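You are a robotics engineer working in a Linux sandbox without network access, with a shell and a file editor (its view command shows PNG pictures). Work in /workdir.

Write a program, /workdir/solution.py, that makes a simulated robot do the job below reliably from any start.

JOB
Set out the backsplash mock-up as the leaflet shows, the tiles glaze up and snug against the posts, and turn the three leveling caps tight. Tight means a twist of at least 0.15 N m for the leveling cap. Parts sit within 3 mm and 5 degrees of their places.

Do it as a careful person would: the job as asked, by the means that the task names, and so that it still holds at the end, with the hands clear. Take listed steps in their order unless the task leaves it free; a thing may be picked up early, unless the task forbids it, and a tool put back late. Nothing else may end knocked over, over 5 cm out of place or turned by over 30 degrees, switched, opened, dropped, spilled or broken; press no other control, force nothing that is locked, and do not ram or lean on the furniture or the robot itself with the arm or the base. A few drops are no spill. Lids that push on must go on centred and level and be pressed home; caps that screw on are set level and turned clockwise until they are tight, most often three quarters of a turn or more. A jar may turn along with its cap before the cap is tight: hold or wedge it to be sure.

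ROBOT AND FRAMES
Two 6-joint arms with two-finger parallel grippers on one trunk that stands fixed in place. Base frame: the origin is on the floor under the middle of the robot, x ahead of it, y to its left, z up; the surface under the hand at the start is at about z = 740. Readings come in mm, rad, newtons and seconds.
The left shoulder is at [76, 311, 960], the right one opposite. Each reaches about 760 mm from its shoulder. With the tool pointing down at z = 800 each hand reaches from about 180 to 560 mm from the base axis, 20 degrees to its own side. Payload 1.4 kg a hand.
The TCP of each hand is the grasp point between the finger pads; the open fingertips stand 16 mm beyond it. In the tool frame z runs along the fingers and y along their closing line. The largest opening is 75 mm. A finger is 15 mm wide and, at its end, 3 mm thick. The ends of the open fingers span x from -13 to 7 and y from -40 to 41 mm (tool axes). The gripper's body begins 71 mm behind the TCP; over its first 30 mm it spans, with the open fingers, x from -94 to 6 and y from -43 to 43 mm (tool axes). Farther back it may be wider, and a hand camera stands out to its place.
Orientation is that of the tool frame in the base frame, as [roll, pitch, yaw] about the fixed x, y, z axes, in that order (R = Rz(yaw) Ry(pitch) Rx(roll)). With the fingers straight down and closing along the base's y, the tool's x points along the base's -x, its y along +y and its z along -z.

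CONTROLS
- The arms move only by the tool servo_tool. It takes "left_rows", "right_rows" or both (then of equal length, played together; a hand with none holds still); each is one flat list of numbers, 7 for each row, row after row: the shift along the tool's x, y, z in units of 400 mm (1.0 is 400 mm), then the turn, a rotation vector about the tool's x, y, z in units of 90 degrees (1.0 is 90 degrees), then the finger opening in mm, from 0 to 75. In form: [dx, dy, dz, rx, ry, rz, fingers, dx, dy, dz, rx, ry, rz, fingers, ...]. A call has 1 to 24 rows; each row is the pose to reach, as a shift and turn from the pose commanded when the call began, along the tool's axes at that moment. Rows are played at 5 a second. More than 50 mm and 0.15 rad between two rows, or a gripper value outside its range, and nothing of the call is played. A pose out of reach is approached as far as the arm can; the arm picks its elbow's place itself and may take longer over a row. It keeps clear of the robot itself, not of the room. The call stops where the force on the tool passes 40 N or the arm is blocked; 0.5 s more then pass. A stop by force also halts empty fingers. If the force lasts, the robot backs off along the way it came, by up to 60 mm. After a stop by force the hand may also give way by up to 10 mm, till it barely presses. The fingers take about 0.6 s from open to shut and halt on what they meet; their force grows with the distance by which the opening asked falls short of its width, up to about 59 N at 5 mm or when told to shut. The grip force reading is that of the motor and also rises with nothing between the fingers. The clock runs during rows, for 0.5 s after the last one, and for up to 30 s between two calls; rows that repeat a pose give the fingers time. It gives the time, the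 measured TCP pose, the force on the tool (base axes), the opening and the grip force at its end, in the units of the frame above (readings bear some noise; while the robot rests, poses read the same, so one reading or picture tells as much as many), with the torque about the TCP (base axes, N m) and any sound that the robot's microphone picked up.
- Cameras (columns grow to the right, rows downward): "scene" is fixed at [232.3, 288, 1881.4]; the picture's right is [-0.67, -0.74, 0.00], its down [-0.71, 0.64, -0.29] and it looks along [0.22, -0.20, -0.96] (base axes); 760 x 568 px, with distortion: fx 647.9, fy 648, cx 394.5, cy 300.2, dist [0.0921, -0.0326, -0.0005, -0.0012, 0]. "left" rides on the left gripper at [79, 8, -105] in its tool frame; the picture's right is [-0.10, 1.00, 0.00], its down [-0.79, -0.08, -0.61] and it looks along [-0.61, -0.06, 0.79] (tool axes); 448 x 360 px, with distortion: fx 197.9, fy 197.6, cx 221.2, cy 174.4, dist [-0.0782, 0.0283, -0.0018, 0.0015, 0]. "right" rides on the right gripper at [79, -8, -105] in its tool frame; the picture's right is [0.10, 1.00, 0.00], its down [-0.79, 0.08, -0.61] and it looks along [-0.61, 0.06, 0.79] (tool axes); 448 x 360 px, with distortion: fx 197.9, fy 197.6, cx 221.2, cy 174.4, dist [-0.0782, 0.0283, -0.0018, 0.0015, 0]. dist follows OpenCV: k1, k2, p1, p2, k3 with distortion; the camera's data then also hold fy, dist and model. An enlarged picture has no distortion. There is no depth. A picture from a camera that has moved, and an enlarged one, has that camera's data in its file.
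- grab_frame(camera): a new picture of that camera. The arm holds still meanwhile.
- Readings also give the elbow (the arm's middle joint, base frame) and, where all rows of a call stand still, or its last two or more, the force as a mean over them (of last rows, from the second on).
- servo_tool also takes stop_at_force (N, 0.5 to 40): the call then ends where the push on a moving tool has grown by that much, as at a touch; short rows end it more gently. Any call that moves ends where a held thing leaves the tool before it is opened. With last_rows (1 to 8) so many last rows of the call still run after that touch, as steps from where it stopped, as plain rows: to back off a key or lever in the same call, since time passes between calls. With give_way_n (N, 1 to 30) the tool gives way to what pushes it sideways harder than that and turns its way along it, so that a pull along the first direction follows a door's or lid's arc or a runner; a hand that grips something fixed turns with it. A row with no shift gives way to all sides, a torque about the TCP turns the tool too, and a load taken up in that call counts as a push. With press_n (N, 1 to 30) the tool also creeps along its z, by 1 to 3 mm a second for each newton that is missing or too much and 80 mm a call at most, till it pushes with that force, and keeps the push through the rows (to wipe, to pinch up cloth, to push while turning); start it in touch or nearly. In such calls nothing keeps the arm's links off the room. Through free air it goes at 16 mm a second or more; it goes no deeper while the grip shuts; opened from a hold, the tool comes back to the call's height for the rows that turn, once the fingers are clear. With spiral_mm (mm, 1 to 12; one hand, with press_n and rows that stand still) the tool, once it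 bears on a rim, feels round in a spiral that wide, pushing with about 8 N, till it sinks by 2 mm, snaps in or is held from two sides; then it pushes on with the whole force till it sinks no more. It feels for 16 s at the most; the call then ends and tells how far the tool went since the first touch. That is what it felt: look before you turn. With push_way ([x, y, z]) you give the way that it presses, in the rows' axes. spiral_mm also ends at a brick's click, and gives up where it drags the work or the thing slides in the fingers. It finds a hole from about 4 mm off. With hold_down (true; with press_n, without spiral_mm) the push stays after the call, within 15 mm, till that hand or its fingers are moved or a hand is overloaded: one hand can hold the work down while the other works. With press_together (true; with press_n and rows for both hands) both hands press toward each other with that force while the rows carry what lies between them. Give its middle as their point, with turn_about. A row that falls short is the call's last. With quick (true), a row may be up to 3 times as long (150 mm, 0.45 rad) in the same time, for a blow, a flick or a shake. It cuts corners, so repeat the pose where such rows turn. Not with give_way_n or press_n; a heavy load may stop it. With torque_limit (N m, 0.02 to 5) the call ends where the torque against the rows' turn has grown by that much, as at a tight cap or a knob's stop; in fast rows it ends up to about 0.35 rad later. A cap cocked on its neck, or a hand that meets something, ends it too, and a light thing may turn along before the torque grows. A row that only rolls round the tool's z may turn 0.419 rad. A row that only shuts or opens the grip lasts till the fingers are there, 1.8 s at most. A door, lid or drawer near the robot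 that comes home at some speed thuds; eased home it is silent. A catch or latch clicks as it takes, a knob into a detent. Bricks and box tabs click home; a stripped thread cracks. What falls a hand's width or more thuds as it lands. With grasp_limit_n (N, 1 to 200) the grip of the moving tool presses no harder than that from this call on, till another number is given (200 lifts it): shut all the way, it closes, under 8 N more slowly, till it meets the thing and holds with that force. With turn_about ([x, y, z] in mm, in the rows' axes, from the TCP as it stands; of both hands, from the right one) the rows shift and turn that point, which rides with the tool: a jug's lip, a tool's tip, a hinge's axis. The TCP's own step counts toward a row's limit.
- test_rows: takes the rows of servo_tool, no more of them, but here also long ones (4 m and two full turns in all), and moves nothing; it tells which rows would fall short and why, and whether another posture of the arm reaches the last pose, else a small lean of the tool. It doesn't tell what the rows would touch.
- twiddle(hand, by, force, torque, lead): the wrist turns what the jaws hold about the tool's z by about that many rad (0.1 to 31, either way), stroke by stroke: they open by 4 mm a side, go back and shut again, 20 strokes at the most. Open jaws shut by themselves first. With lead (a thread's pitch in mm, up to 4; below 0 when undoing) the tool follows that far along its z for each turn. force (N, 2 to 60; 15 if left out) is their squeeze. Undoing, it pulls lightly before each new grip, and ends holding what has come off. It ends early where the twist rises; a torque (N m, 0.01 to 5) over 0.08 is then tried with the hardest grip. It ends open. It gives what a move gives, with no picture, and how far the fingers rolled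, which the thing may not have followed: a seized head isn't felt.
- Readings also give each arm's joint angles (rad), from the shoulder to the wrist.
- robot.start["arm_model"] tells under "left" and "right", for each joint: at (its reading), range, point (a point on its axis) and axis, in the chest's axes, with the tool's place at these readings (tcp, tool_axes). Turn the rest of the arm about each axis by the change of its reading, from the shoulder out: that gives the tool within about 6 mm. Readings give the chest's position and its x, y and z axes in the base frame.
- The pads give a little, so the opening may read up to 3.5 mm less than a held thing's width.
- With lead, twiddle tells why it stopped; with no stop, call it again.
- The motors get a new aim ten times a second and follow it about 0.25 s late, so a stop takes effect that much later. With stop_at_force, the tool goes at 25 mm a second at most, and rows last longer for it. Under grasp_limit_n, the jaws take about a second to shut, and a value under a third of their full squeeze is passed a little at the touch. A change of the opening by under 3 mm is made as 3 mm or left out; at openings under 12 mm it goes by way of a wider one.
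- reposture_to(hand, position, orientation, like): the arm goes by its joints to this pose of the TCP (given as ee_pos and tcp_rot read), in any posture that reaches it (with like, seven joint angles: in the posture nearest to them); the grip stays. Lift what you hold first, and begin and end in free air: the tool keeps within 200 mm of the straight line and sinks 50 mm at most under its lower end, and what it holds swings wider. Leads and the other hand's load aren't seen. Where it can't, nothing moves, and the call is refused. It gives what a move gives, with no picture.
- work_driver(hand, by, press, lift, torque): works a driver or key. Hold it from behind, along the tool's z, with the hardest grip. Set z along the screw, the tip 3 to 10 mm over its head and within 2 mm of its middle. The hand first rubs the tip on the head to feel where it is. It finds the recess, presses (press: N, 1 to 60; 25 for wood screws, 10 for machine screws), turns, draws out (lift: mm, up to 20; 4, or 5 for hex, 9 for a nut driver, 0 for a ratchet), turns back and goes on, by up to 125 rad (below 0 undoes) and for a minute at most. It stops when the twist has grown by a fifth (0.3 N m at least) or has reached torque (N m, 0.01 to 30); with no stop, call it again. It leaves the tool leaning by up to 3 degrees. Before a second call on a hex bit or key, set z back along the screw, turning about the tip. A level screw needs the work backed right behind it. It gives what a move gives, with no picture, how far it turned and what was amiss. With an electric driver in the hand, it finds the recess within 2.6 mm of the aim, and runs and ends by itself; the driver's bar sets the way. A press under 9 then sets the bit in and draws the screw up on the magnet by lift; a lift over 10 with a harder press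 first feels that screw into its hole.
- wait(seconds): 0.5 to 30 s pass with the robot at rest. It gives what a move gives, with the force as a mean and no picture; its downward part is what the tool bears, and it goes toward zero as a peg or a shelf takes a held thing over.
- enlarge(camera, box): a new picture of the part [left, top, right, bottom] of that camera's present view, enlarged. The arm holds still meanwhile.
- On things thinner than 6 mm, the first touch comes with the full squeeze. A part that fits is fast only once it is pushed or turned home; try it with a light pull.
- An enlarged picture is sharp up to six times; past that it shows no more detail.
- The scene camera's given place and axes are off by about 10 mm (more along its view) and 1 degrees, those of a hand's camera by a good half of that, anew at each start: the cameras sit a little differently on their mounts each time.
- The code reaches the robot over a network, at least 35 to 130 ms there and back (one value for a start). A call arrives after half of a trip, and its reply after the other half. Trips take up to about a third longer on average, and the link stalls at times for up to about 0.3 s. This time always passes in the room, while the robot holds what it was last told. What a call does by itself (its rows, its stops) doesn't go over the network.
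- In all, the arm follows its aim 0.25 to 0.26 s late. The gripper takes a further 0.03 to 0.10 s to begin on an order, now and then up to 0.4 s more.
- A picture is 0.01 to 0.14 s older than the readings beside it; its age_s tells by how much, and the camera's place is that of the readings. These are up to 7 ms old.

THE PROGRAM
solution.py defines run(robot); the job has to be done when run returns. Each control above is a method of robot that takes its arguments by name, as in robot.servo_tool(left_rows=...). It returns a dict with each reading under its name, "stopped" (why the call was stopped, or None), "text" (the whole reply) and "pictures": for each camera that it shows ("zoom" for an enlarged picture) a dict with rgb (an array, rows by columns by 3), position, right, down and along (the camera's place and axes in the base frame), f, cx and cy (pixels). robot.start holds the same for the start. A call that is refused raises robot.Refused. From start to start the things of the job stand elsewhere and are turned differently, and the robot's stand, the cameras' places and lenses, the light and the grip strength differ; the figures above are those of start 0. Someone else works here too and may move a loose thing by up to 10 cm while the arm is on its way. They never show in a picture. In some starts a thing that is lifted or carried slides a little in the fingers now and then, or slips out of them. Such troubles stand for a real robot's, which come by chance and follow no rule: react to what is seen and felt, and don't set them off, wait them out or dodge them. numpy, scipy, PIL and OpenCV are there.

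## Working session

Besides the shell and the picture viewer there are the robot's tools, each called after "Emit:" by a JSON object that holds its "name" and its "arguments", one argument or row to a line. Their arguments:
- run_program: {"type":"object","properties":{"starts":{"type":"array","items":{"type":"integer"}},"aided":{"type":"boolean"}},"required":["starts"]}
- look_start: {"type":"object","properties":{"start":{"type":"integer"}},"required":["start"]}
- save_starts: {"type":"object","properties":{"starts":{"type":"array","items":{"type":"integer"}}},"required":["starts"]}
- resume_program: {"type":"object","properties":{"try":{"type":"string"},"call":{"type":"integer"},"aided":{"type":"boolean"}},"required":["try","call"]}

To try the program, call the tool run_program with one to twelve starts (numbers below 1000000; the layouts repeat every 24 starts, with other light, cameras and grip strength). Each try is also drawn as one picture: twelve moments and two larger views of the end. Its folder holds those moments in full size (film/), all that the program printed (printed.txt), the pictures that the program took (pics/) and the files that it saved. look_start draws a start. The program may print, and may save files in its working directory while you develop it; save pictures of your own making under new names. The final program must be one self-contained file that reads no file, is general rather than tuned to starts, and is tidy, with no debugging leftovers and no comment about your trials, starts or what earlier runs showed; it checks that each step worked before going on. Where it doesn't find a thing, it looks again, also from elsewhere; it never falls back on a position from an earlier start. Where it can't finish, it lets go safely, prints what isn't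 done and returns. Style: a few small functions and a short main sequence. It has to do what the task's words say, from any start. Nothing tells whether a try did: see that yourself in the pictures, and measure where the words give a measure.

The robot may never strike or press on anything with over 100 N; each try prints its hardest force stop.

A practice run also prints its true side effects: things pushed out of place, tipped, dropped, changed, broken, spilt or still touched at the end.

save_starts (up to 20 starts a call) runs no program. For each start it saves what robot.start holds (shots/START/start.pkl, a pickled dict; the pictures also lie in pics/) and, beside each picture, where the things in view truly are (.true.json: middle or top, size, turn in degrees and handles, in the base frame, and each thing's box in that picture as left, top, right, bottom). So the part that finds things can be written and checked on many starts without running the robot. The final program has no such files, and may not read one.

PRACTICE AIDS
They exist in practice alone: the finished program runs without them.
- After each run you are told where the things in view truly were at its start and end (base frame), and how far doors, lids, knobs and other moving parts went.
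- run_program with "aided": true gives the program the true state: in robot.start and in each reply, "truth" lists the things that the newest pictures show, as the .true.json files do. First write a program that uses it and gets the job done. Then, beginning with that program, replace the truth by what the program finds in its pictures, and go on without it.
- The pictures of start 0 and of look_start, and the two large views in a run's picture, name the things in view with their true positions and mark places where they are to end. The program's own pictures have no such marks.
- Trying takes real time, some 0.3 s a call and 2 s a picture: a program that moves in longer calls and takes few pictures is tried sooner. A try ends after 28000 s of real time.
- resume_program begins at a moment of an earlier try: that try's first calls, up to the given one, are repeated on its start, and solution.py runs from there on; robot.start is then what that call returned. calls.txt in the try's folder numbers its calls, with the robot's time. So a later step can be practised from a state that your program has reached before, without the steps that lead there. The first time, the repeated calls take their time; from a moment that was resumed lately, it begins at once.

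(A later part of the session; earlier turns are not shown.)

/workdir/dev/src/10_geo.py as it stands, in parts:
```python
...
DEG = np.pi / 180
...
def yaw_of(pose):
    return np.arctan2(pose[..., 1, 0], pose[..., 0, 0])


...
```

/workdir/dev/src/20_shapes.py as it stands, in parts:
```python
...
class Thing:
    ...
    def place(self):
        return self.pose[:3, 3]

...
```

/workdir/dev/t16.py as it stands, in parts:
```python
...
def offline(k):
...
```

```bash
cd /workdir/dev; cat src/60_plan.py src/70_skills.py dbg.py p5.py p7.py build.py notes.py traj.py ov.py lib.py t19.py
```

```text
# ---------------------------------------------------------------- planning

class Slot:
    """Where a part belongs on the board, the offsets (x, y, yaw) through which it slides there, and the force that seats it."""

    def __init__(self, kind, x, y, z=0.0, yaw=0, way=((0, 0, 0),), press=(0, 0, 0)):
        self.kind, self.seat, self.press = kind, shift(x, y, z) @ turn(Z, yaw * DEG), press
        self.way = [shift(x + dx, y + dy) @ turn(Z, spin * DEG) @ shift(-x, -y) for dx, dy, spin in way]

    def __str__(self):
        return 'the %s at (%.0f, %.0f) on the board' % (self.kind, *self.seat[:2, 3])


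# A full tile barely fits between two posts, so it enters corner first and is swung in along the middle post.
CORNER_FIRST = np.array([(6, 10, 4), (6, 6.5, 4), (-7, 6, 4), (-6, 0, 2), (-3, -1.5, 0)])
DIAGONAL = np.array([(5, 5, 0), (-1, -1, 0)])
FAR_ROW = ([Slot('teal tile', 52 * side, 26.8, way=CORNER_FIRST * (side, 1, side), press=(0, -3, 0)) for side in (-1, 1)]
           + [Slot('half tile', 129.8 * side, 26.8, way=DIAGONAL * (side, 1, 1), press=(-2.5 * side, -2, 0)) for side in (-1, 1)])
NEAR_ROW = [Slot(kind, x, -26.8, way=[(0, -20, 0)]) for kind, x in (('cream tile', 0), ('teal tile', -104.7), ('teal tile', 104.7))]
SPACERS = [Slot('spacer', 52.3 * side, -30, 1.7, yaw=90) for side in (-1, 1)]
TRIM = Slot('trim', 0, PIN_Y)
CAPS = [Slot('cap', x, 0, TILE_THICK) for x in POSTS]

# How each part is taken: the hand's turns and its shifts along the part, pairs of a sideways tilt and
# the height of the fingertips over the part's underside, and the openings for taking it and letting it go.
Grip = namedtuple('Grip', 'spins shifts stances wide narrow')
FULL_TILE = Grip((0, 180), (-30, -15, 0, 15, 30), [(0, 2.5)], 69, 61)
GRIPS = {
    'teal tile': FULL_TILE,
    'cream tile': FULL_TILE,
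    'half tile': Grip((0, 90, 180, 270), (-12, -6, 0, 6, 12), [(0, 2.5)], 69, 60),
    'trim': Grip((0, 180), range(-80, 81, 20), [(0, 5.0), (12, 1.0), (-12, 1.0)], 32, 23),
    'spacer': Grip(np.arange(0, 360, 22.5), (0,), [(0, 13.0), (0, 17.0)], 32, 27),
    'cap': Grip(range(0, 360, 15), (0,), [(0, 15.0)], 46, 38),
}


def grasps(kind, leans=range(-30, 56, 5), shifts=None):
    """Tool poses in the part's frame, and what each of them costs."""
    grip = GRIPS[kind]
    spin, along, lean, stance = grid(grip.spins, shifts or grip.shifts, leans, range(len(grip.stances)))
    roll, height = np.array(grip.stances)[stance].T
    tools = turn(Z, spin * DEG) @ shift(along) @ turn(Y, -lean * DEG) @ turn(X, roll * DEG) @ DOWN @ shift(z=-11)
    tips = np.transpose(grid([FINGER[0, 1], FRONT], (-grip.wide / 2, grip.wide / 2), [TIP]))
    cost = np.abs(lean - 5) / 60 + np.abs(along) / 45 + (stance > 0)
    if kind == 'spacer':
        cost += np.abs(np.sin(spin * DEG)) + 3 * np.abs(np.sin(2 * spin * DEG))
    return shift(z=height - carry(tools, tips)[..., 2].min(-1)) @ tools, cost


def strain(arm, tools):
    """What it costs the arm to take up the poses: more near the limits of its joints, endless beyond."""
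    q = arm.joints(tools)
    room = slack(q)
    cost = 3 * np.maximum(0.3 - room, 0) + 3 * np.maximum(STIFF_ELBOW + 0.2 - q[..., 2], 0)
    return np.where((room > 0.05) & (body_gap(tools) > 8), cost, np.inf)


def effort(relief, arm, tools, opening):
    """The strain of the poses, and more where the hand comes near something."""
    cost = strain(arm, tools)
    fine = np.isfinite(cost)
    points = carry(tools[fine], hand_points(opening))
    cost[fine] += np.where(relief.clearance(points, 2) > -0.5, 0.6 * (relief.clearance(points, 7) < -0.5), np.inf)
    return cost


def seatings(slot):
    """The poses, in the board's frame, in which a part can be brought to its slot, and their costs."""
    tilts = (0, 5, 10, 15) if slot in FAR_ROW else (0,)
    tilt, spin = grid(tilts, np.arange(0, 360, 15 if slot.kind == 'cap' else 180))
    return slot.seat @ shift(y=-25) @ turn(X, tilt * DEG) @ shift(y=25) @ turn(Z, spin * DEG), tilt / 6


def placing_costs(relief, arm, board, slot, tools):
    """The cost of each seating with each of the grasps."""
    seats, cost = seatings(slot)
    seats = shift(z=6 * (slot is TRIM)) @ seats
    offsets = slot.way[:1] + [np.eye(4)] * (slot in FAR_ROW)
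    return cost[:, None] + np.max([effort(relief, arm, (board.pose @ offset @ seats)[:, None] @ tools, GRIPS[slot.kind].narrow)
                                   for offset in offsets], 0)


def crowding(relief, top, thing, poses):
    """How near the thing comes to others in each pose on the table: 0 with room for the hand, endless with none."""
    points = carry(poses, thing.points)
    points[..., 2] = TABLE + 4
    fine = (relief.clearance(points, 1) > 0) & (top.depth(points).min(1) > 20) & (points[..., 0].min(1) > 235)
    return np.where(fine, 2 * (relief.clearance(points, 12) < 0) + (relief.clearance(points, 28) < 0), np.inf)


def free_spots(relief, top, thing):
    """Poses on the table at which the thing can be put down for a new grasp."""
    x, y, yaw = grid(np.arange(290, 600, 40), np.arange(-480, 481, 40), np.arange(0, 180, 180 if thing.kind == 'cap' else 20))
    spots = shift(x, y, TABLE) @ turn(Z, yaw * DEG)
    return spots[crowding(relief, top, thing, spots) == 0]


Plan = namedtuple('Plan', 'cost thing arm grasp spot')


def plan_move(bench, thing, slot):
    """The best way to take the thing: to its slot, or to a spot from which it can go there."""
    tools, cost = grasps(thing.kind)
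    wide, relief = GRIPS[thing.kind].wide, Relief(bench.all_but(thing))
    taking = [cost + effort(relief, arm, thing.pose @ tools, wide) for arm in bench.arms]
    placing = [placing_costs(relief, arm, bench.board, slot, tools).min(0) for arm in bench.arms]
    plans = [Plan((take + place).min(), thing, arm, tools[(take + place).argmin()], None)
             for arm, take, place in zip(bench.arms, taking, placing)]
    if min(plan.cost for plan in plans) > 2.5 + np.min(taking) + np.min(cost + placing):
        spots = free_spots(relief, bench.top, thing)
        costs = [[via(arm, spots, tools, ends) for arm, ends in zip(bench.arms, both)] for both in (taking, cost + placing)]
        totals = np.min(costs, 1).sum(0)
        for i in np.argsort(totals)[:min(12, np.isfinite(totals).sum())]:
            there = np.array([effort(relief, arm, spots[i] @ tools, wide) for arm in bench.arms])
            number, best = np.unravel_index((taking + there).argmin(), there.shape)
            total = 2 + (taking + there).min() + (there + cost + placing).min()
            plans.append(Plan(total, thing, bench.arms[number], tools[best], spots[i]))
    return min(plans, key=lambda plan: plan.cost)


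def via(arm, spots, tools, costs):
    """For each spot, the least cost of a grasp that also works there."""
    best = np.argsort(costs)[:min(24, np.isfinite(costs).sum())]
    if len(best) == 0 or len(spots) == 0:
        return np.full(len(spots), np.inf)
    return (strain(arm, spots[:, None] @ tools[best]) + costs[best]).min(1)



def fingertip_poses(arm, point):
    """Tool poses with the lowest corner of the shut fingers at a point, and their costs."""
    away = point - arm.base[:3, 3]
    lean, spin = grid(np.arange(-10, 61, 5), np.arange(-105, 106, 15))
    tools = turn(Z, np.arctan2(away[1], away[0])) @ turn(Y, -lean * DEG) @ turn(Z, spin * DEG) @ DOWN
    tips = carry(tools, FINGER_EDGES[:4])
    weights = np.exp(-2 * tips[..., 2:])
    lowest = (tips * weights).sum(1) / weights.sum(1)
    lowest[:, 2] = tips[..., 2].min(1)
    return shift(*(point - lowest).T) @ tools, np.abs(lean) / 60 + np.abs(spin) / 400


def distances_to_go(bench, relief, thing, cell):
    """For a grid of shifts of the thing, the cost of dragging it on to where it is easy to take."""
    steps = np.arange(-25, 26) * cell
    poses = shift(*grid(steps, steps)) @ thing.pose
    toll = 1 + crowding(relief, bench.top, thing, poses)
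    to_go = np.full(len(poses), np.inf)
    tools, cost = grasps(thing.kind, leans=(-5, 10, 25), shifts=(0,))
    to_go[toll < 5] = 6 * np.min([cost + effort(relief, arm, poses[toll < 5, None] @ tools, GRIPS[thing.kind].wide)
                                  for arm in bench.arms], (0, 2))
    to_go += 2 * toll
    to_go, toll = to_go.reshape(len(steps), -1), toll.reshape(len(steps), -1)
    for _ in steps:
        to_go = np.minimum(to_go, minimum_filter(to_go, 3) + toll)
    return np.minimum(to_go, minimum_filter(to_go, 3) + 4)


def plan_drag(bench, thing, cell=20):
    """The best straight pull, with a fingertip on its top, for a thing that cannot be taken where it lies."""
    relief = Relief(bench.all_but(thing))
    angles = yaw_of(thing.pose) + np.arange(24) * 15 * DEG
    ways = np.column_stack([np.cos(angles), np.sin(angles)])
    shifts = ways[:, None] * cell * np.arange(1, 21)[:, None]
    moves = shift(shifts[..., 0], shifts[..., 1])
    toll = 1 + crowding(relief, bench.top, thing, moves.reshape(-1, 4, 4) @ thing.pose).reshape(moves.shape[:2])
    left = distances_to_go(bench, relief, thing, cell)[tuple(np.moveaxis(np.int32((shifts / cell).round()) + 25, -1, 0))]
    route = (0.7 * toll.cumsum(1) + left) / 4
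    size, best = thing.corners.max(0), Plan(np.inf, thing, None, None, None)
    for x, y in zip(*grid(np.linspace(-1, 1, 5) * (size[0] - 12), np.unique([-1, 0, 1] * max(size[1:2] - 12, np.zeros(1))))):
        point = carry(thing.pose, [(x, y, size[2])])[0]
        lever = (point - thing.place)[:2]
        skew = (np.abs(ways @ (lever[1], -lever[0])) + np.maximum(-ways @ lever, 0)) / (20 + size[0] / 3)
        for arm in bench.arms:
            tools, cost = fingertip_poses(arm, point)
            cost = cost + effort(relief, arm, tools, 0)
            for i in np.argsort(cost)[:min(3, np.isfinite(cost).sum())]:
                total = np.where(np.isfinite(route), 0.0, np.inf)
                total[total == 0] = effort(relief, arm, moves[total == 0] @ tools[i], 0)
                total = cost[i] + np.maximum.accumulate(total, 1) + route + skew[:, None]
                if total.min() < best.cost:
                    best = Plan(total.min(), thing, arm, inv(thing.pose) @ tools[i], moves.reshape(-1, 4, 4)[total.argmin()] @ thing.pose)
    return best


def plan_push(bench, thing, way, distance):
    """The arm and the pose in which its shut fingers touch the middle of a tile's side, to push it along `way`."""
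    relief, depth = Relief(bench.all_but(thing)), -((carry(thing.pose, thing.corners) - thing.place) @ way).min()
    point, options = thing.place - depth * way + (0, 0, 3), []
    for arm in bench.arms:
        tools, cost = fingertip_poses(arm, point)
        edges = carry(tools, FINGER_EDGES) - point
        ahead = np.where(edges[..., 2] < TILE_THICK - 3, edges @ way, -np.inf)
        weights = np.exp(2 * (ahead - ahead.max(1, keepdims=True)))[..., None]
        contact = (edges * weights).sum(1) / weights.sum(1)
        tools = shift(-contact[:, 0], -contact[:, 1]) @ tools
        overhang = ahead.max(1) - np.where(edges[..., 2] < 3.5, edges @ way, -np.inf).max(1)
        cost = cost + overhang / 2 + np.max([effort(relief, arm, shift(*along * way) @ tools, 0) for along in (-7, distance)], 0)
        options.append((cost.min(), arm, tools[cost.argmin()]))
    return min(options, key=lambda option: option[0])


# ---------------------------------------------------------------- taking and putting down

def approach(bench, plan, opening):
    """Brings the hand over a thing, makes sure that it is still there, and gives the tool pose at it."""
    arm, thing, expected = plan.arm, plan.thing, plan.thing.place
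    bench.travel(arm, arm.joints(shift(z=45) @ thing.pose @ plan.grasp), opening)
    if not bench.measure(arm, thing) or norm(thing.place - expected) > 12:
        thing.measured = False
        raise Trouble('the %s is not where it was' % thing.kind)
    return thing.pose @ plan.grasp


def pick(bench, plan):
    arm, thing = plan.arm, plan.thing
    tool = approach(bench, plan, GRIPS[thing.kind].wide)
    arm.glide(shift(z=16) @ tool)
    arm.settle_at(tool, within=1.3, tries=2)
    arm.grip(0)
    arm.held, arm.grasp, thing.slot = thing, inv(arm.pose) @ thing.pose, None
    arm.grasp[1, 3] = inv(plan.grasp)[1, 3]
    arm.glide(shift(z=25) @ arm.pose)
    if not bench.measure_held(arm):
        raise Trouble('the %s is not in the fingers' % thing.kind)


def let_go(arm, rise=30):
    thing = arm.held
    thing.pose, arm.held = arm.pose @ arm.grasp, None
    arm.glide(arm.pose)
    arm.grip(arm.width + 11)
    arm.glide(shift(z=14) @ arm.pose, shift(z=rise) @ arm.pose)


def put_down(bench, arm, spot):
    thing = arm.held
    bench.travel(arm, arm.joints(shift(z=25) @ spot @ inv(arm.grasp)))
    arm.glide(shift(z=-3) @ spot @ inv(arm.grasp), pace=0.15)
    let_go(arm)
    thing.pose = flat(thing.pose, TABLE)


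def fetch(bench, slot):
    """Gets a part for the slot into a hand that can put it there."""
    for _ in range(10):
        things = bench.loose(slot.kind)
        plan = min((plan_move(bench, thing, slot) for thing in things), key=lambda plan: plan.cost)
        if not np.isfinite(plan.cost):
            drag(bench, min((plan_drag(bench, thing) for thing in things), key=lambda plan: plan.cost))
            continue
        pick(bench, plan)
        if plan.spot is None:
            return plan.arm
        put_down(bench, plan.arm, plan.spot)
    raise Trouble('no %s could be taken' % slot.kind)


def drag(bench, plan):
    """Presses a fingertip on the thing and slides it to the plan's spot."""
    arm, thing = plan.arm, plan.thing
    if arm is None:
        raise Trouble('the %s is out of reach' % thing.kind)
    start = approach(bench, plan, 0)
    end = shift(*(plan.spot[:2, 3] - thing.place[:2])) @ start
    way = (end - start)[:3, 3] / norm((end - start)[:3, 3])
    arm.settle_at(shift(z=4) @ start, within=1.5, tries=2)
    arm.glide(start, pace=0.1, force=-1.5 * UP)
    arm.glide(start, force=-5 * UP)
    arm.glide(end, pace=0.25, force=3.3 * way - 5 * UP)
    end = arm.pose
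    arm.glide(end)
    arm.glide(shift(z=25) @ end)
    thing.pose, thing.measured = shift(*(end - start)[:2, 3]) @ thing.pose, False


# ---------------------------------------------------------------- work on the board

def hover_over(bench, arm, slot, height):
    """Brings the held part over its slot and measures both; gives the tool pose for an offset from the seat."""
    relief = Relief(bench.all_but(arm.held))
    costs = placing_costs(relief, arm, bench.board, slot, inv(arm.grasp)[None])[:, 0]
    seat = seatings(slot)[0][costs.argmin()]

    def tool(offset=np.eye(4), z=0.0):
        return bench.board.pose @ shift(z=z) @ offset @ seat @ inv(arm.grasp)

    bench.travel(arm, arm.joints(tool(slot.way[0], height)))
    view, before = View(arm), arm.grasp
    if bench.measure_held(arm, view) and norm(carry(before, arm.held.corners) - carry(arm.grasp, arm.held.corners), axis=1).max() < 4:
        arm.grasp, arm.held.pose = before, arm.pose @ before
< truncated lines 293-314 >
...e @ shift(0, -7 * sign, 40) @ tool), 0)
    bench.measure_board(View(arm))
    back, home = (bench.board.pose @ shift(y=sign * along) @ tool for along in (-7, distance))
    arm.settle_at(back, within=1.2, tries=2)
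    arm.glide(home, pace=0.1, force=0.3 * way, relax=False)
    arm.glide(home, pace=0.1, force=3 * way)
    arm.glide(arm.pose)
    arm.glide(shift(*-6 * way) @ home, shift(*30 * UP - 6 * way) @ home)
    thing.pose = shift(*distance * way) @ thing.pose


def offset_of(bench, thing):
    """How far a part is from its seat: x and y along the board, z, and its turn in degrees."""
    pose = inv(bench.board.pose) @ thing.pose
    spin = yaw_of(pose) - yaw_of(thing.slot.seat)
    return np.append(pose[:3, 3] - thing.slot.seat[:3, 3], (spin / DEG + 90) % 180 - 90)


def inspect(bench, thing):
    """Measures a tile against the board, both in one view, and gives its offset from its seat."""
    for lean, spin in VIEWPOINTS:
        arm = bench.nearest_arm(thing.place)
        if bench.face(arm, thing.place, lean, 0, spin, 170) and bench.measure_board(View(arm)):
            guess = flat(inv(bench.board.pose) @ thing.pose, 0)
            fit = best_fit(bench.close_up(arm, thing), thing.kind, bench.board.pose @ around(guess, 4, 1),
                           [3, 3, 0.2, 0.002, 0.002, 0.04], others=bench.all_but(thing), search=3)
            if fit.score > GOOD:
                thing.pose = fit.pose
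                return offset_of(bench, thing)
    raise Trouble('%s is not to be seen' % thing.slot)
import pickle,copy,traceback,base64,zlib
np.set_printoptions(precision=1,suppress=True,linewidth=190)
LOG=[];CK={};LIMIT=[1800]
class Proxy:
    def __init__(s,r,n=0): s.r=r;s.start=dict(r.start,pictures={'left':dict(f=198,cx=222,cy=177),'right':dict(f=198,cx=222,cy=177),**r.start.get('pictures',{})});s.Refused=r.Refused;s.n=n;s.t=0;s.truth=r.start.get('truth')
    def __getattr__(s,k):
        def f(**a):
            if s.t>LIMIT[0]:raise SystemError('time limit')
            rep=getattr(s.r,k)(**a);s.n+=1;s.t=rep.get('time',s.t);s.truth=rep.get('truth',s.truth)
            if k!='enlarge':LOG.append(('call',s.n,k,{x:y for x,y in a.items() if 'rows' not in x},{x:y for x,y in rep.items() if x not in('pictures','truth')}))
            elif 'truth' in rep:LOG.append(('truth',s.n,rep['truth']))
            return rep
        return f
P=[None]
_vi=View.__init__
def _view(s,arm,*a,**k):
    _vi(s,arm,*a,**k);s.n=P[0].n;LOG.append(('view',s.n,dict(side=arm.side,q=s.q,sense=s.sense,width=s.width,f=s.f,centre=s.centre,errors=arm.errors)))
View.__init__=_view
_fi=Fit.__init__
def _fit(s,view,kind,guess,*a,**k):
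    _fi(s,view,kind,guess,*a,**k)
    if kind!='board' or s.score>.5:LOG.append(('fit',view.n,kind,s.score,s.seen,guess,s.pose,np.float32(view.pixels(carry(s.seen,s.points))) if s.score else None,getattr(s,'hits',None)))
Fit.__init__=_fit
_pl=Arm.play
def _play(s,aims,*a,**k):
    r=_pl(s,aims,*a,**k);LOG.append(('aim',P[0].n,s.side,s.aim,s.q,s.sense));return r
Arm.play=_play
def note(*a):
    t=' '.join(f'{x:.2f}' if isinstance(x,float) else str(x) for x in a);LOG.append(('note',P[0].n,f'[{P[0].n} t{P[0].t:.0f}] {t}'))
def st(p): return to_step(p)*[1,1,1,1/DEG,1/DEG,1/DEG]
def checkpoint(b,name):
    CK[name]=(P[0].n,dict(arms=[{k:(b.things.index(v) if k=='held' and v else v) for k,v in vars(a).items() if k not in('robot','reply')} for a in b.arms],top=b.top.corners,
      things=[(t.kind,t.pose,t.solids[0].corners if t.kind=='leaflet' else None,ALL.index(t.slot) if t.slot else None,t.measured) for t in b.things]));CK[name]=pickle.loads(pickle.dumps(CK[name]));note('checkpoint',name)
ALL=FAR_ROW+NEAR_ROW+SPACERS+[TRIM]+CAPS
def restore(robot,ck):
    n,d=ck;P[0].n=n;b=Bench(robot);b.top=Solid(d['top'])
    for k,p,c,s,m in d['things']:
        t=Thing(k,p,None if c is None else [Solid(c)]);t.slot=None if s is None else ALL[s];t.measured=m;b.things.append(t)
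    b.board=b.things[0]
    for a,x in zip(b.arms,d['arms']):
        vars(a).update(x)
        if a.held is not None:a.held=b.things[a.held]
    return b
def harness(robot,f):
    P[0]=Proxy(robot)
    try: f(P[0])
    except Exception: note(traceback.format_exc());print(traceback.format_exc()[-120:])
    pickle.dump((LOG,CK),open('log.pkl','wb'));print('calls',P[0].n,'t',P[0].t)
def resumed(robot):
    def d(ck): return sum(np.abs(Arm(robot,a['side']).q-a['q']).sum() for a in ck[1]['arms'])
    ck=min(CKS.values(),key=d);b=restore(robot,ck);note('resumed',d(ck));return b
def traced(name,show):
    f=globals()[name]
    def g(*a,**k):
        r=f(*a,**k);note(name,*show(r,*a));return r
    globals()[name]=g
def true_of(b,t):
    T=P[0].truth or [];N={'teal tile':'teal sub','cream tile':'cream sub','half tile':'half','spacer':'spacer','trim':'trim','cap':'cap'}[t.kind]
    B=[x for x in T if 'board' in x['name']];C=[x for x in T if N in x['name']]
    if not B or not C:return None
    B=shift(*B[0]['centre'][:2],764)@turn(Z,B[0]['yaw']*DEG);me=inv(b.board.pose)@t.pose
    x=min(C,key=lambda x:norm((inv(B)@shift(*x['centre']))[:2,3]-me[:2,3]));p=inv(B)@shift(*x['centre'])@turn(Z,x['yaw']*DEG)
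    return np.array([*(p-me)[:2,3],x['foot_top_z'][0]-764-me[2,3],((yaw_of(p)-yaw_of(me))/DEG+90*(t.kind=='spacer')+90)%180-90,x['tilt']])
traced('pick',lambda r,b,p:(p.thing.kind,p.arm.side[0],'c',float(p.cost),'lean',round(np.degrees(np.arccos(-p.grasp[2,2]))),'stage' if p.spot is not None else '','w',p.arm.width,st(p.arm.grasp@p.grasp)))
traced('drag',lambda r,b,p:(p.thing.kind,p.arm.side[0],'to',p.spot[:2,3],'got',p.thing.place[:2]))
traced('inspect',lambda r,b,t:(t.slot.kind,t.slot.seat[:2,3].round(),r,'true-me',true_of(b,t)))
_ex=Bench.examine
def _examine(b,t):
    was=t.pose;r=_ex(b,t);d=st(inv(was)@t.pose)
    if not r or norm(d[:2])>6 or (abs(d[5])>3 and 'tile' in t.kind and abs(abs(d[5])-90)>4):note('examine',t.kind,r,t.place[:2],'vs exp',d[[0,1,5]])
    return r
Bench.examine=_examine
_la=Bench.look_again
def _look(b):
    n=len(b.things);_la(b);note('look_again',[(t.kind,t.place[:2].round()) for t in b.things[n:]])
Bench.look_again=_look
def job(robot):
    b=Bench(robot);b.take_stock();note(''.join(t.kind[:2] for t in b.things));checkpoint(b,'stock')
    for slot in FAR_ROW+NEAR_ROW:
        for _ in range(3):
            try: arm=fetch(b,slot);break
            except Trouble as e:
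                note('TROUBLE',e)
                for a in b.arms:
                    if a.held:raise
        t=arm.held;lay_tile(b,arm,slot);inspect(b,t)
        if slot in NEAR_ROW: push(b,t,1);inspect(b,t)
        checkpoint(b,str(ALL.index(slot)))
    for a in b.arms:b.travel(a,a.parked)
    checkpoint(b,'tiles')
def run(robot): harness(robot,job)
def JT(q,F):
    L=link_poses(q);p=(L[-1]@FLANGE)[:3,3]
    return np.array([l[:3,a]@np.cross((p-l[:3,3])/1000,F) for l,a in zip(L,AXES)])
def rep(a,tag):
    r=a.reply;note(tag,'tcp',a.pose[:3,3],'F',np.array(r[a.side+'_contact_force']),'M',np.array(r[a.side+'_ft_torque'])*10,'e',(a.aim-a.q)/DEG,'tau',JT(a.q,np.array(r[a.side+'_contact_force'])),r['stopped'])
def job(robot):
    b=resumed(robot);T=sorted([t for t in b.things if t.kind=='teal tile'],key=lambda t:-t.place[0]);a=b.arms[0]
    for n,t in enumerate(T[:3]):
        b.face(a,t.place);b.measure(a,t,True);tools,c=fingertip_poses(a,t.place+(0,0,10));tool=tools[(c+effort(Relief(b.all_but(t)),a,tools,0)).argmin()]
        b.travel(a,a.joints(shift(z=30)@tool),0);a.settle_at(shift(z=4)@tool);rep(a,'over');was=t.place
        if n!=1:
            for d in(5,10,20,30):a.play(a.joints(shift(z=-d)@tool)[None].repeat(3,0));rep(a,f'down{d}')
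            a.play(a.joints(straight(shift(z=-25)@tool,shift(-50,0,-25)@tool)).repeat(2,0));rep(a,'dragged')
        else:
            w=(inv(a.pose)[:3,:3]@(0,0,-1)).tolist();a.play(a.aim[None].repeat(10,0),press_n=5,push_way=w);rep(a,'press');note(a.reply['text'][-300:])
            a.play(a.joints(straight(shift(z=4)@tool,shift(-50,0,4)@tool)).repeat(2,0),press_n=5,push_way=w);rep(a,'dragged')
        a.glide(shift(-50,0,40)@tool);rep(a,'up');note('target',(shift(-50,0,40)@tool)[:3,3])
def run(robot): harness(robot,job)
import sys,glob,pickle,base64,zlib
src=''.join(open(f).read() for f in sorted(glob.glob('/workdir/dev/src/*.py')))
for f in sys.argv[1:]:
    if f.startswith('ck='):
        CKS={}
        for x in f[3:].split(','):
            r,n=x.split(':');ck=pickle.load(open(f'/workdir/runs/{r}/log.pkl','rb'))[1][n];print('resume',r,'at call',ck[0]);CKS[x]=ck
        src+='\n\nCKS=pickle.loads(zlib.decompress(base64.b64decode(%r)))\n'%base64.b64encode(zlib.compress(pickle.dumps(CKS)))
    else: src+='\n\n'+open('/workdir/dev/'+f).read()
open('/workdir/solution.py','w').write(src.rstrip()+'\n')
import pickle,sys,glob
for r in sys.argv[1:]:
  for d in sorted(glob.glob(f'/workdir/runs/{r}*')):
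    print('==',d)
    for l in pickle.load(open(d+'/log.pkl','rb'))[0]:
        if l[0]=='note' and 'checkpoint' not in l[2]:print(' '.join(l[2].split())[-260:])
        elif l[0]=='call' and (l[4]['stopped'] or 'out of reach' in l[4]['text']):print('  STOP',l[1],l[4]['stopped'],'' if l[4]['stopped'] else [x for x in l[4]['text'].split('\n') if 'out of reach' in x][0][-110:])
from lib import *
d=glob.glob(f'/workdir/runs/{sys.argv[1]}')[0];L,CK=pickle.load(open(d+'/log.pkl','rb'));a0,a1=map(int,sys.argv[2:4])
s=pickle.load(open('/workdir/shots/0/start.pkl','rb'));arms=[Arm(Fake(s),x) for x in('left','right')];B=None;side=0
A={l[1]:l for l in L if l[0]=='aim'}
for l in L:
    if l[0]=='call' and l[1] in A:side=int(A[l[1]][2]=='right')
    if l[0]=='view':side=int(l[2]['side']=='right');arms[side].errors=l[2]['errors']
    if l[0]=='fit' and l[2]=='board' and l[3]>.78:B=l[6]
    if a0<=l[1]<=a1:
        if l[0]=='call':
            a=arms[side];a.read(l[4]);T=inv(B)@a.true_pose(a.q);r=l[4]
            print(l[1],l[3] or '',round(r['time']),a.side[0],'tcp',T[:3,3].round(1),'z',T[:3,2],'e',((A[l[1]][3]-A[l[1]][4])/DEG).round(1) if l[1] in A else '','F',(B[:3,:3].T@r[a.side+'_contact_force']).round(1),'w',a.width,'q3 %.2f'%a.q[2],(r['stopped'] or '')[:70])
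        if l[0]=='fit':print('   fit',l[2],round(l[3],2),(to_step(inv(l[5])@l[6])*[1,1,1,57,57,57]).round(1),(inv(B)@l[6])[:3,3].round(1))
        if l[0]=='note':print('  ',l[2][:150])
import pickle,sys,glob,cv2,numpy as np
from util import mont
d=glob.glob(f'/workdir/runs/{sys.argv[1]}')[0];L=pickle.load(open(d+'/log.pkl','rb'))[0]
views=[l[1] for l in L if l[0]=='view'];first=views[0];files=sorted(glob.glob(d+'/pics/*_zoom.png'),key=lambda f:int(f.split('/')[-1].split('_')[0]))[-len(views):]
ims=[];lab=[];k=2;sc=.7
for a in sys.argv[2:]:
    if '.' in a: sc=float(a);continue
    n=min(views,key=lambda v:abs(v-int(a)));im=cv2.cvtColor(cv2.imread(files[views.index(n)]),cv2.COLOR_BGR2RGB);im=cv2.resize(im,None,fx=k,fy=k,interpolation=cv2.INTER_CUBIC);t=str(n)
    F=[l for l in L if l[0]=='fit' and l[1]==n and l[7] is not None]
    for kind in {l[2] for l in F}:
        G=[l for l in F if l[2]==kind]
        for l in (G if len(G)<4 else [max(G,key=lambda l:l[3])]):
            t+=f' {kind} {l[3]:.2f}'
            for p,h in zip(l[7],l[8]):cv2.circle(im,tuple(np.int32((p+.5)*k)),1,(0,255,0) if h else (255,0,255),-1)
    ims.append(im);lab.append(t);print(t)
mont(ims,'/tmp/m.png',3 if len(ims)!=4 and sc<.75 else 2 if sc>.55 else 4,sc,lab)
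import glob,pickle,json,sys
from util import mont
for _f in sorted(glob.glob('/workdir/dev/src/*.py')): exec(compile(open(_f).read(),_f,'exec'))
np.set_printoptions(precision=2,suppress=True,linewidth=190)
class Fake:
    def __init__(s,start): s.start=start
def mkview(d,arms):
    v=View.__new__(View);v.arm=arms[d['side']!='left'];v.q=d['q'];v.sense=d['sense'];v.width=d['width'];v.rgb=d['rgb'].astype(np.float32);v.f=d['f'];v.centre=d['centre'];v.tag=d['tag'];v.d=d;return v
def load(run):
    s,L=pickle.load(open(f'/workdir/runs/{run}/log.pkl','rb'));arms=[Arm(Fake(s),x) for x in('left','right')]
    return s,arms,[mkview(d,arms) for d in L if 'rgb' in d]
KIND={'tile mock-up board':'board','cream half tile':'half tile','teal subway tile':'teal tile','cream subway tile':'cream tile','joint spacer':'spacer','edge trim':'trim','leveling cap':'cap'}
def tpose(t): return shift(*t['centre'][:2],764 if 'board' in t['name'] else 740)@turn(Z,t['yaw']*DEG)
def truth(s): return [Thing(KIND[t['name']],tpose(t)) for t in {(t['name'],tuple(t['centre'])):t for t in s['truth']}.values()]
def show(v,fits=(),k=2,gam=.8):
    im=cv2.resize(np.uint8(255*(v.rgb/255)**gam),None,fx=k,fy=k,interpolation=cv2.INTER_CUBIC)
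    for f in fits:
        if not hasattr(f,'points'):continue
        for p,h in zip(v.pixels(carry(f.seen,f.points)),f.hits): cv2.circle(im,tuple(np.int32((p+.5)*k)),0 if k<2 else 1,(0,255,0) if h else (255,0,255),-1)
    return im
def replay(run):
    d=glob.glob(f'/workdir/runs/{run}')[0];L,CK=pickle.load(open(d+'/log.pkl','rb'));s=pickle.load(open('/workdir/shots/0/start.pkl','rb'))
    vs=[l for l in L if l[0]=='view'];files=sorted(glob.glob(d+'/pics/*_zoom.png'),key=lambda f:int(f.split('/')[-1].split('_')[0]))[-len(vs):]
    def get(n):
        i=[l[1] for l in vs].index(n);x=vs[i][2];a=Arm(Fake(s),x['side']);a.errors=x['errors'];a.q,a.sense,a.width=x['q'],x['sense'],x['width']
        v=mkview(dict(x,rgb=cv2.cvtColor(cv2.imread(files[i]),cv2.COLOR_BGR2RGB),tag=n),[a,a]);v.n=n;return v
    return L,CK,get
def st(p): return to_step(p)*[1,1,1,1/DEG,1/DEG,1/DEG]
from t16 import *
def run(k,b=None):
    b=b or offline(k);t0=time.time();out=[]
    for slot in FAR_ROW+NEAR_ROW+SPACERS+[TRIM]+CAPS:
        o=f'{slot.kind[:4]}:'
        for _ in range(5):
            c=[t for t in b.things if t.kind==slot.kind and not t.slot]
            p=min((plan_move(b,t,slot) for t in c),key=lambda p:p.cost);t=p.thing
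            if not np.isfinite(p.cost):
                r=min(norm(t.place[:2]-a.base[:2,3]) for a in b.arms)
                p=min((plan_drag(b,t) for t in c),key=lambda p:p.cost) if slot.kind not in('spacer','cap') else p;t=p.thing
                if not np.isfinite(p.cost):o+=f'STUCK{r:.0f}';break
                z=(t.pose@p.grasp)[:3,2];o+=f'D{p.arm.side[0]}{r:.0f}/{np.degrees(np.arccos(-z[2])):.0f}@{carry(p.grasp,[(0,0,16)])[0,0]:.0f}{(p.spot[:2,3]-t.place[:2]).round().astype(int).tolist()}'.replace(' ','');t.pose=p.spot;continue
            o+=f'{p.arm.side[0]}{p.cost:.1f}({desc(p.grasp)})'
            if p.spot is not None:t.pose=p.spot;o+='>';continue
            c=placing_costs(Relief(b.all_but(t)),p.arm,b.board,slot,p.grasp[None])[:,0];tl=seatings(slot)[1][c.argmin()]*6
            if tl:o+=f'T{tl:.0f}'
            if slot in NEAR_ROW:
                t.pose=b.board.pose@slot.way[0]@slot.seat;c,a,tool=plan_push(b,t,b.board.pose[:3,1],20);o+=f'P{c:.1f}'
            break
        t.pose=b.board.pose@slot.seat;t.slot=slot;out.append(o)
    print(k,round(time.time()-t0),' '.join(out),flush=True)
if __name__=='__main__':
  for k in map(int,sys.argv[1:]):run(k)
```

```bash
cd /workdir/dev; sed -n 72,122p src/70_skills.py; cat t16.py; ls /workdir/runs /workdir/start0/pics /workdir/shots
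```

```text
    arm.glide(end)
    arm.glide(shift(z=25) @ end)
    thing.pose, thing.measured = shift(*(end - start)[:2, 3]) @ thing.pose, False


# ---------------------------------------------------------------- work on the board

def hover_over(bench, arm, slot, height):
    """Brings the held part over its slot and measures both; gives the tool pose for an offset from the seat."""
    relief = Relief(bench.all_but(arm.held))
    costs = placing_costs(relief, arm, bench.board, slot, inv(arm.grasp)[None])[:, 0]
    seat = seatings(slot)[0][costs.argmin()]

    def tool(offset=np.eye(4), z=0.0):
        return bench.board.pose @ shift(z=z) @ offset @ seat @ inv(arm.grasp)

    bench.travel(arm, arm.joints(tool(slot.way[0], height)))
    view, before = View(arm), arm.grasp
    if bench.measure_held(arm, view) and norm(carry(before, arm.held.corners) - carry(arm.grasp, arm.held.corners), axis=1).max() < 4:
        arm.grasp, arm.held.pose = before, arm.pose @ before
    bench.measure_board(view)
    return tool


def lay_tile(bench, arm, slot):
    tool = hover_over(bench, arm, slot, 24)
    arm.settle_at(tool(slot.way[0], 5))
    arm.glide(tool(slot.way[0], 0), pace=0.1, relax=len(slot.way) == 1)
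    arm.glide(*[tool(offset, -0.5) for offset in slot.way], pace=0.06)
    arm.glide(tool(slot.way[-1], -1), pace=0.1, force=bench.board.pose[:3, :3] @ slot.press - 0.7 * UP)
    arm.held.slot = slot
    let_go(arm)


def push(bench, thing, sign):
    """Pushes a tile across the board until it is stopped by the posts."""
    distance, way = abs(offset_of(bench, thing)[Y]), sign * bench.board.pose[:3, Y]
    cost, arm, tool = plan_push(bench, thing, way, distance)
    if not np.isfinite(cost):
        raise Trouble('%s cannot be pushed home' % thing.slot)
    tool = inv(bench.board.pose) @ tool
    bench.travel(arm, arm.joints(bench.board.pose @ shift(0, -7 * sign, 40) @ tool), 0)
    bench.measure_board(View(arm))
    back, home = (bench.board.pose @ shift(y=sign * along) @ tool for along in (-7, distance))
    arm.settle_at(back, within=1.2, tries=2)
    arm.glide(home, pace=0.1, force=0.3 * way, relax=False)
    arm.glide(home, pace=0.1, force=3 * way)
    arm.glide(arm.pose)
    arm.glide(shift(*-6 * way) @ home, shift(*30 * UP - 6 * way) @ home)
    thing.pose = shift(*distance * way) @ thing.pose

from lib import *
import time
def offline(k):
    s=pickle.load(open(f'/workdir/shots/{k}/start.pkl','rb'));b=Bench(Fake(s));T={}
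    for c in('scene','left','right'):
        d=json.load(open(f'/workdir/shots/{k}/pics/000_{c}.true.json'));d=d if isinstance(d,list) else d.get('things',d)
        for t in d:T[(t['name'],tuple(t['centre']))]=t
    b.things=truth({'truth':list(T.values())});b.board=[t for t in b.things if t.kind=='board'][0]
    for t in b.things:
        if t.kind=='spacer':t.pose=t.pose@turn(Z,90*DEG)
    b.things.append(Thing('block',shift(*(b.board.place[:2]+(40,-255)),740)))
    y=b.board.place[1];b.top=box((200,900),(y-620,y+620),(0,2000));return b
def desc(g):
    z=g[:3,2];return f'{np.degrees(np.arctan2(-g[2,0],-z[2])):.0f}/{norm(g[:2,3]+11*z[:2]):.0f}'
if __name__=='__main__':
  for k in map(int,sys.argv[1:]):
    b=offline(k);t0=time.time();out=[]
    for slot in FAR_ROW+NEAR_ROW+SPACERS+[TRIM]+CAPS:
        p=min((plan_move(b,t,slot) for t in b.things if t.kind==slot.kind and not t.slot),key=lambda p:p.cost);t=p.thing
        o=f'{slot.kind[:4]}:'
        if not np.isfinite(p.cost):
            o+=f'FAR{min(norm(t.place[:2]-a.base[:2,3]) for a in b.arms):.0f}'
            tools,c=grasps(t.kind);o+=f'[{min((c+placing_costs(Relief(b.all_but(t)),a,b.board,slot,tools).min(0)).min() for a in b.arms):.1f}]'
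        else:
            o+=f'{p.arm.side[0]}{p.cost:.1f}({desc(p.grasp)})'
            if p.spot is not None:
                t.pose=p.spot;p=plan_move(b,t,slot);o+=f'>{t.place[0]:.0f},{t.place[1]:.0f}>{p.arm.side[0]}{p.cost:.1f}({desc(p.grasp)})'+('' if p.spot is None else '!!')
            c=placing_costs(Relief(b.all_but(t)),p.arm,b.board,slot,p.grasp[None])[:,0];tl=seatings(slot)[1][c.argmin()]*6
            if tl:o+=f'T{tl:.0f}'
        t.pose=b.board.pose@slot.seat;t.slot=slot;out.append(o)
    print(k,round(time.time()-t0),' '.join(out),flush=True)
/workdir/runs:
002_start0
004_start0
005_start0
005_start10
005_start3
006_start0
006_start25
007_start0
008_start26
009_start0
009_start10
009_start3
009_start4
009_start5
009_start9
010_start9
011_start0
011_start9
012_start0
012_start4
013_start1
013_start3
013_start7
013_start9
014_start0
015_start0
016_start0
017_start1
017_start3
017_start7
017_start9

/workdir/shots:
0
1
10
11
2
24
25
26
27
28
29
3
30
31
32
33
34
35
4
5
6
7
8
9

/workdir/start0/pics:
000_left.json
000_left.png
000_right.json
000_right.png
000_scene.json
000_scene.png
```

View /workdir/start0/pics/000_scene.png

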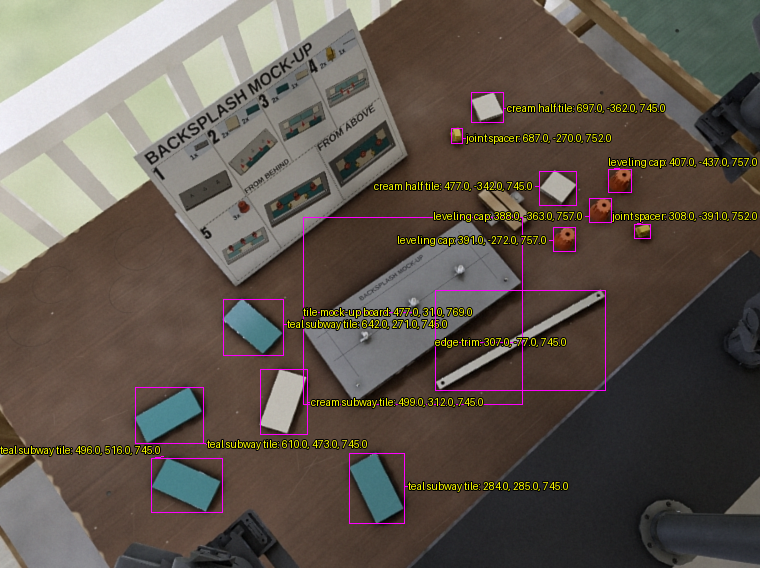

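```bash
cd /workdir/dev; export OMP_NUM_THREADS=1; (timeout 550 python3 t19.py 0 1 2 3 4 5 > /tmp/a.txt 2>&1 &) ; timeout 550 python3 t19.py 6 7 8 9 10 11 > /tmp/b.txt 2>&1; sleep 20; cat /tmp/a.txt /tmp/b.txt
cat > t23.py <<'E'
from t16 import *
for k in range(12):
    b=offline(k);print(k,'board',b.board.place[:2].round(),round(yaw_of(b.board.pose)/DEG),[(t.kind[:4],t.place[:2].round().astype(int).tolist(),round(yaw_of(t.pose)/DEG),round(min(norm(t.place[:2]-a.base[:2,3]) for a in b.arms))) for t in b.things if min(norm(t.place[:2]-a.base[:2,3]) for a in b.arms)>630 or t.kind=='trim'])
E
python3 t23.py
```

```text
0 9 teal:l0.4(30/0) teal:l0.8(35/0) half:r2.1(5/0)>l0.1(5/0) half:r3.4(45/0)>r0.3(5/12) crea:l0.4(0/15)P0.4 teal:l0.5(-5/15)P0.4 teal:l1.8(45/15)P0.4 spac:r0.7(30/0) spac:r1.1(45/0) trim:l0.0(5/0) cap:r0.6(40/0) cap:r0.3(25/0) cap:r0.0(5/0)
1 7 teal:l0.4(30/0) teal:l1.5(35/15) half:r2.0(35/0) half:r0.3(25/0) crea:l0.8(10/30)P0.4 teal:l0.9(40/15)P0.4 teal:Dl601/40@-2[-113,39]l0.9(40/15)P0.4 spac:r0.5(35/0) spac:r0.8(50/0) trim:r0.0(5/0) cap:r0.3(25/0) cap:r0.0(5/0) cap:r0.0(5/0)
2 8 teal:r0.2(20/0) teal:l2.0(5/0)>r0.0(5/0) half:r0.6(35/6) half:r0.8(-20/0) crea:l0.8(35/15)P0.4 teal:l0.8(15/30)P0.4 teal:l2.2(40/30)P0.4 spac:r1.1(0/0) spac:r6.4(55/0) trim:r2.2(31/0) cap:r0.2(15/0) cap:r0.0(5/0) cap:r0.0(5/0)
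3 14 teal:r0.0(5/0) teal:l2.0(5/0)>r0.0(5/0) half:r2.8(30/12)T10 half:Dr730/60@-7[-114,37]r3.0(40/0)>r0.4(20/6) crea:r1.8(35/15)P0.2 teal:Dl561/25@-0[-80,4]l2.5(5/0)>r0.5(-5/15)P0.2 teal:Dl685/50@-35[-19,-4]Dl668/50@-16[-115,35]r0.9(40/15)P0.3 spac:r0.0(5/0) spac:r0.0(5/0) trim:Dr659/50@-81[-11,-160]Dr645/50@-0[-15,-13]Dr632/45@-0[-91,-79]r1.5(31/0) cap:r0.0(5/0) cap:r0.0(5/0) cap:r0.1(5/0)
4 7 teal:r0.3(25/0) teal:r0.6(40/0) half:r1.0(35/6) half:r0.3(25/0) crea:r0.8(35/15)P0.3 teal:l0.8(10/30)P0.4 teal:l2.3(45/30)P0.4 spac:r0.0(5/0) spac:r1.7(45/0) trim:Dr628/35@-1[-57,-20]r2.0(5/0) cap:r0.2(20/0) cap:r0.0(5/0) cap:r0.0(5/0)
5 8 teal:l0.6(40/0) teal:r0.8(10/15) half:r1.2(35/6) half:r2.5(35/0)>r0.0(5/0) crea:l0.8(35/15)P0.3 teal:l0.6(5/0)P0.4 teal:Dl563/25@-1[-80,1]l1.0(45/15)P0.4 spac:r0.0(5/0) spac:r0.1(10/0) trim:r2.5(46/0) cap:r0.2(20/0) cap:r0.0(5/0) cap:r0.0(5/0)
6 8 teal:l0.0(5/0) teal:l0.3(25/0) half:r2.1(5/0)>l0.1(0/0) half:r0.3(25/0) crea:l0.4(0/15)P0.4 teal:l0.7(10/0)P0.4 teal:l0.8(30/15)P0.4 spac:l0.5(-5/0) spac:r0.5(35/0) trim:l4.8(46/80) cap:l0.0(5/0) cap:l0.1(10/0) cap:r0.0(5/0)
7 8 teal:l0.7(40/0) teal:r0.6(5/0) half:r1.6(35/6) half:Dr710/60@-5[-154,-44]r0.4(30/0) crea:l0.8(35/15)P0.4 teal:l2.0(5/0)P0.4 teal:Dl591/35@0[-95,31]l2.3(45/15)P0.4 spac:r0.7(45/0) spac:r2.4(45/0) trim:r2.7(36/20) cap:r0.3(20/0) cap:r0.0(5/0) cap:r0.0(5/0)
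8 8 teal:l0.0(5/0) teal:l0.3(25/0) half:r2.0(5/0)>l0.0(5/0) half:r4.1(45/6)>r0.3(25/0) crea:l0.4(0/15)P0.4 teal:l0.5(0/15)P0.4 teal:l1.4(35/30)P0.4 spac:l0.0(5/0) spac:r0.2(15/0) trim:l2.1(36/0) cap:l0.1(10/0) cap:r0.4(30/0) cap:r0.2(0/0)
9 11 teal:l2.0(40/0)T5 teal:l4.2(5/0)>r2.2(45/0)T5 half:r3.2(5/0)>l1.2(-10/0) half:r1.0(50/0) crea:l0.8(15/30)P0.4 teal:l1.9(50/30)P0.4 teal:Dl586/30@-1[-97,-24]l0.9(40/15)P0.3 spac:l0.3(20/0) spac:r0.3(25/0) trim:Dl700/45@-158[-11,320]Dl622/45@0[-35,115]l6.1(46/0)>l0.2(15/0) cap:l0.2(20/0) cap:r0.5(35/0) cap:r0.3(20/0)
10 7 teal:l0.2(15/0) teal:l0.5(35/0) half:r2.2(5/0)>l0.2(-5/0) half:r0.6(40/0) crea:l0.4(0/15)P0.4 teal:l0.5(-5/15)P0.4 teal:l0.9(40/15)P0.3 spac:l1.3(20/0) spac:r1.9(50/0) trim:l3.2(46/0) cap:l0.0(5/0) cap:r0.4(30/0) cap:r0.2(20/0)
11 11 teal:l1.9(45/0)T5 teal:l2.1(5/0)>r0.1(10/0) half:r2.1(35/0) half:Dr700/50@10[-133,43]r0.5(35/0) crea:l0.8(30/15)P0.4 teal:l0.6(5/0)P0.4 teal:l1.7(45/15)P0.4 spac:r0.5(35/0) spac:r0.6(40/0) trim:Dr634/35@160[2,-120]Dr604/40@-1[-38,-11]r1.8(20/0) cap:r0.4(25/0) cap:r0.0(5/0) cap:r0.0(5/0)
0 board [477.  31.] -95 [('half', [697, -362], -111, 640), ('trim', [307, -77], -102, 333)]
1 board [466. -37.] -90 [('spac', [689, -437], 146, 644), ('trim', [322, 56], -78, 358)]
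2 board [ 468. -120.] -90 [('spac', [732, -482], 31, 696), ('trim', [636, -259], -96, 577)]
3 board [ 425. -186.] 16 [('half', [732, -585], 57, 730), ('teal', [693, 39], 28, 685), ('trim', [713, -209], 86, 659)]
4 board [ 489. -131.] -94 [('spac', [665, -502], 68, 638), ('trim', [688, -291], -86, 628)]
5 board [474. -83.] -88 [('trim', [611, -67], -82, 598)]
6 board [460.  73.] -89 [('trim', [653, 54], -88, 642)]
7 board [486. -82.] -86 [('half', [764, -390], -14, 710), ('spac', [715, -258], -98, 656), ('trim', [642, -72], -103, 625)]
8 board [468.  80.] -90 [('half', [698, -276], -120, 638), ('trim', [599, 5], -81, 614)]
9 board [538.  36.] -91 [('teal', [730, 336], -28, 671), ('trim', [693, -2], -88, 700)]
10 board [490.  67.] -86 [('spac', [721, -322], 90, 661), ('trim', [632, 18], -84, 638)]
11 board [488. -70.] -97 [('half', [712, -556], 117, 700), ('trim', [653, -77], -89, 634)]
```

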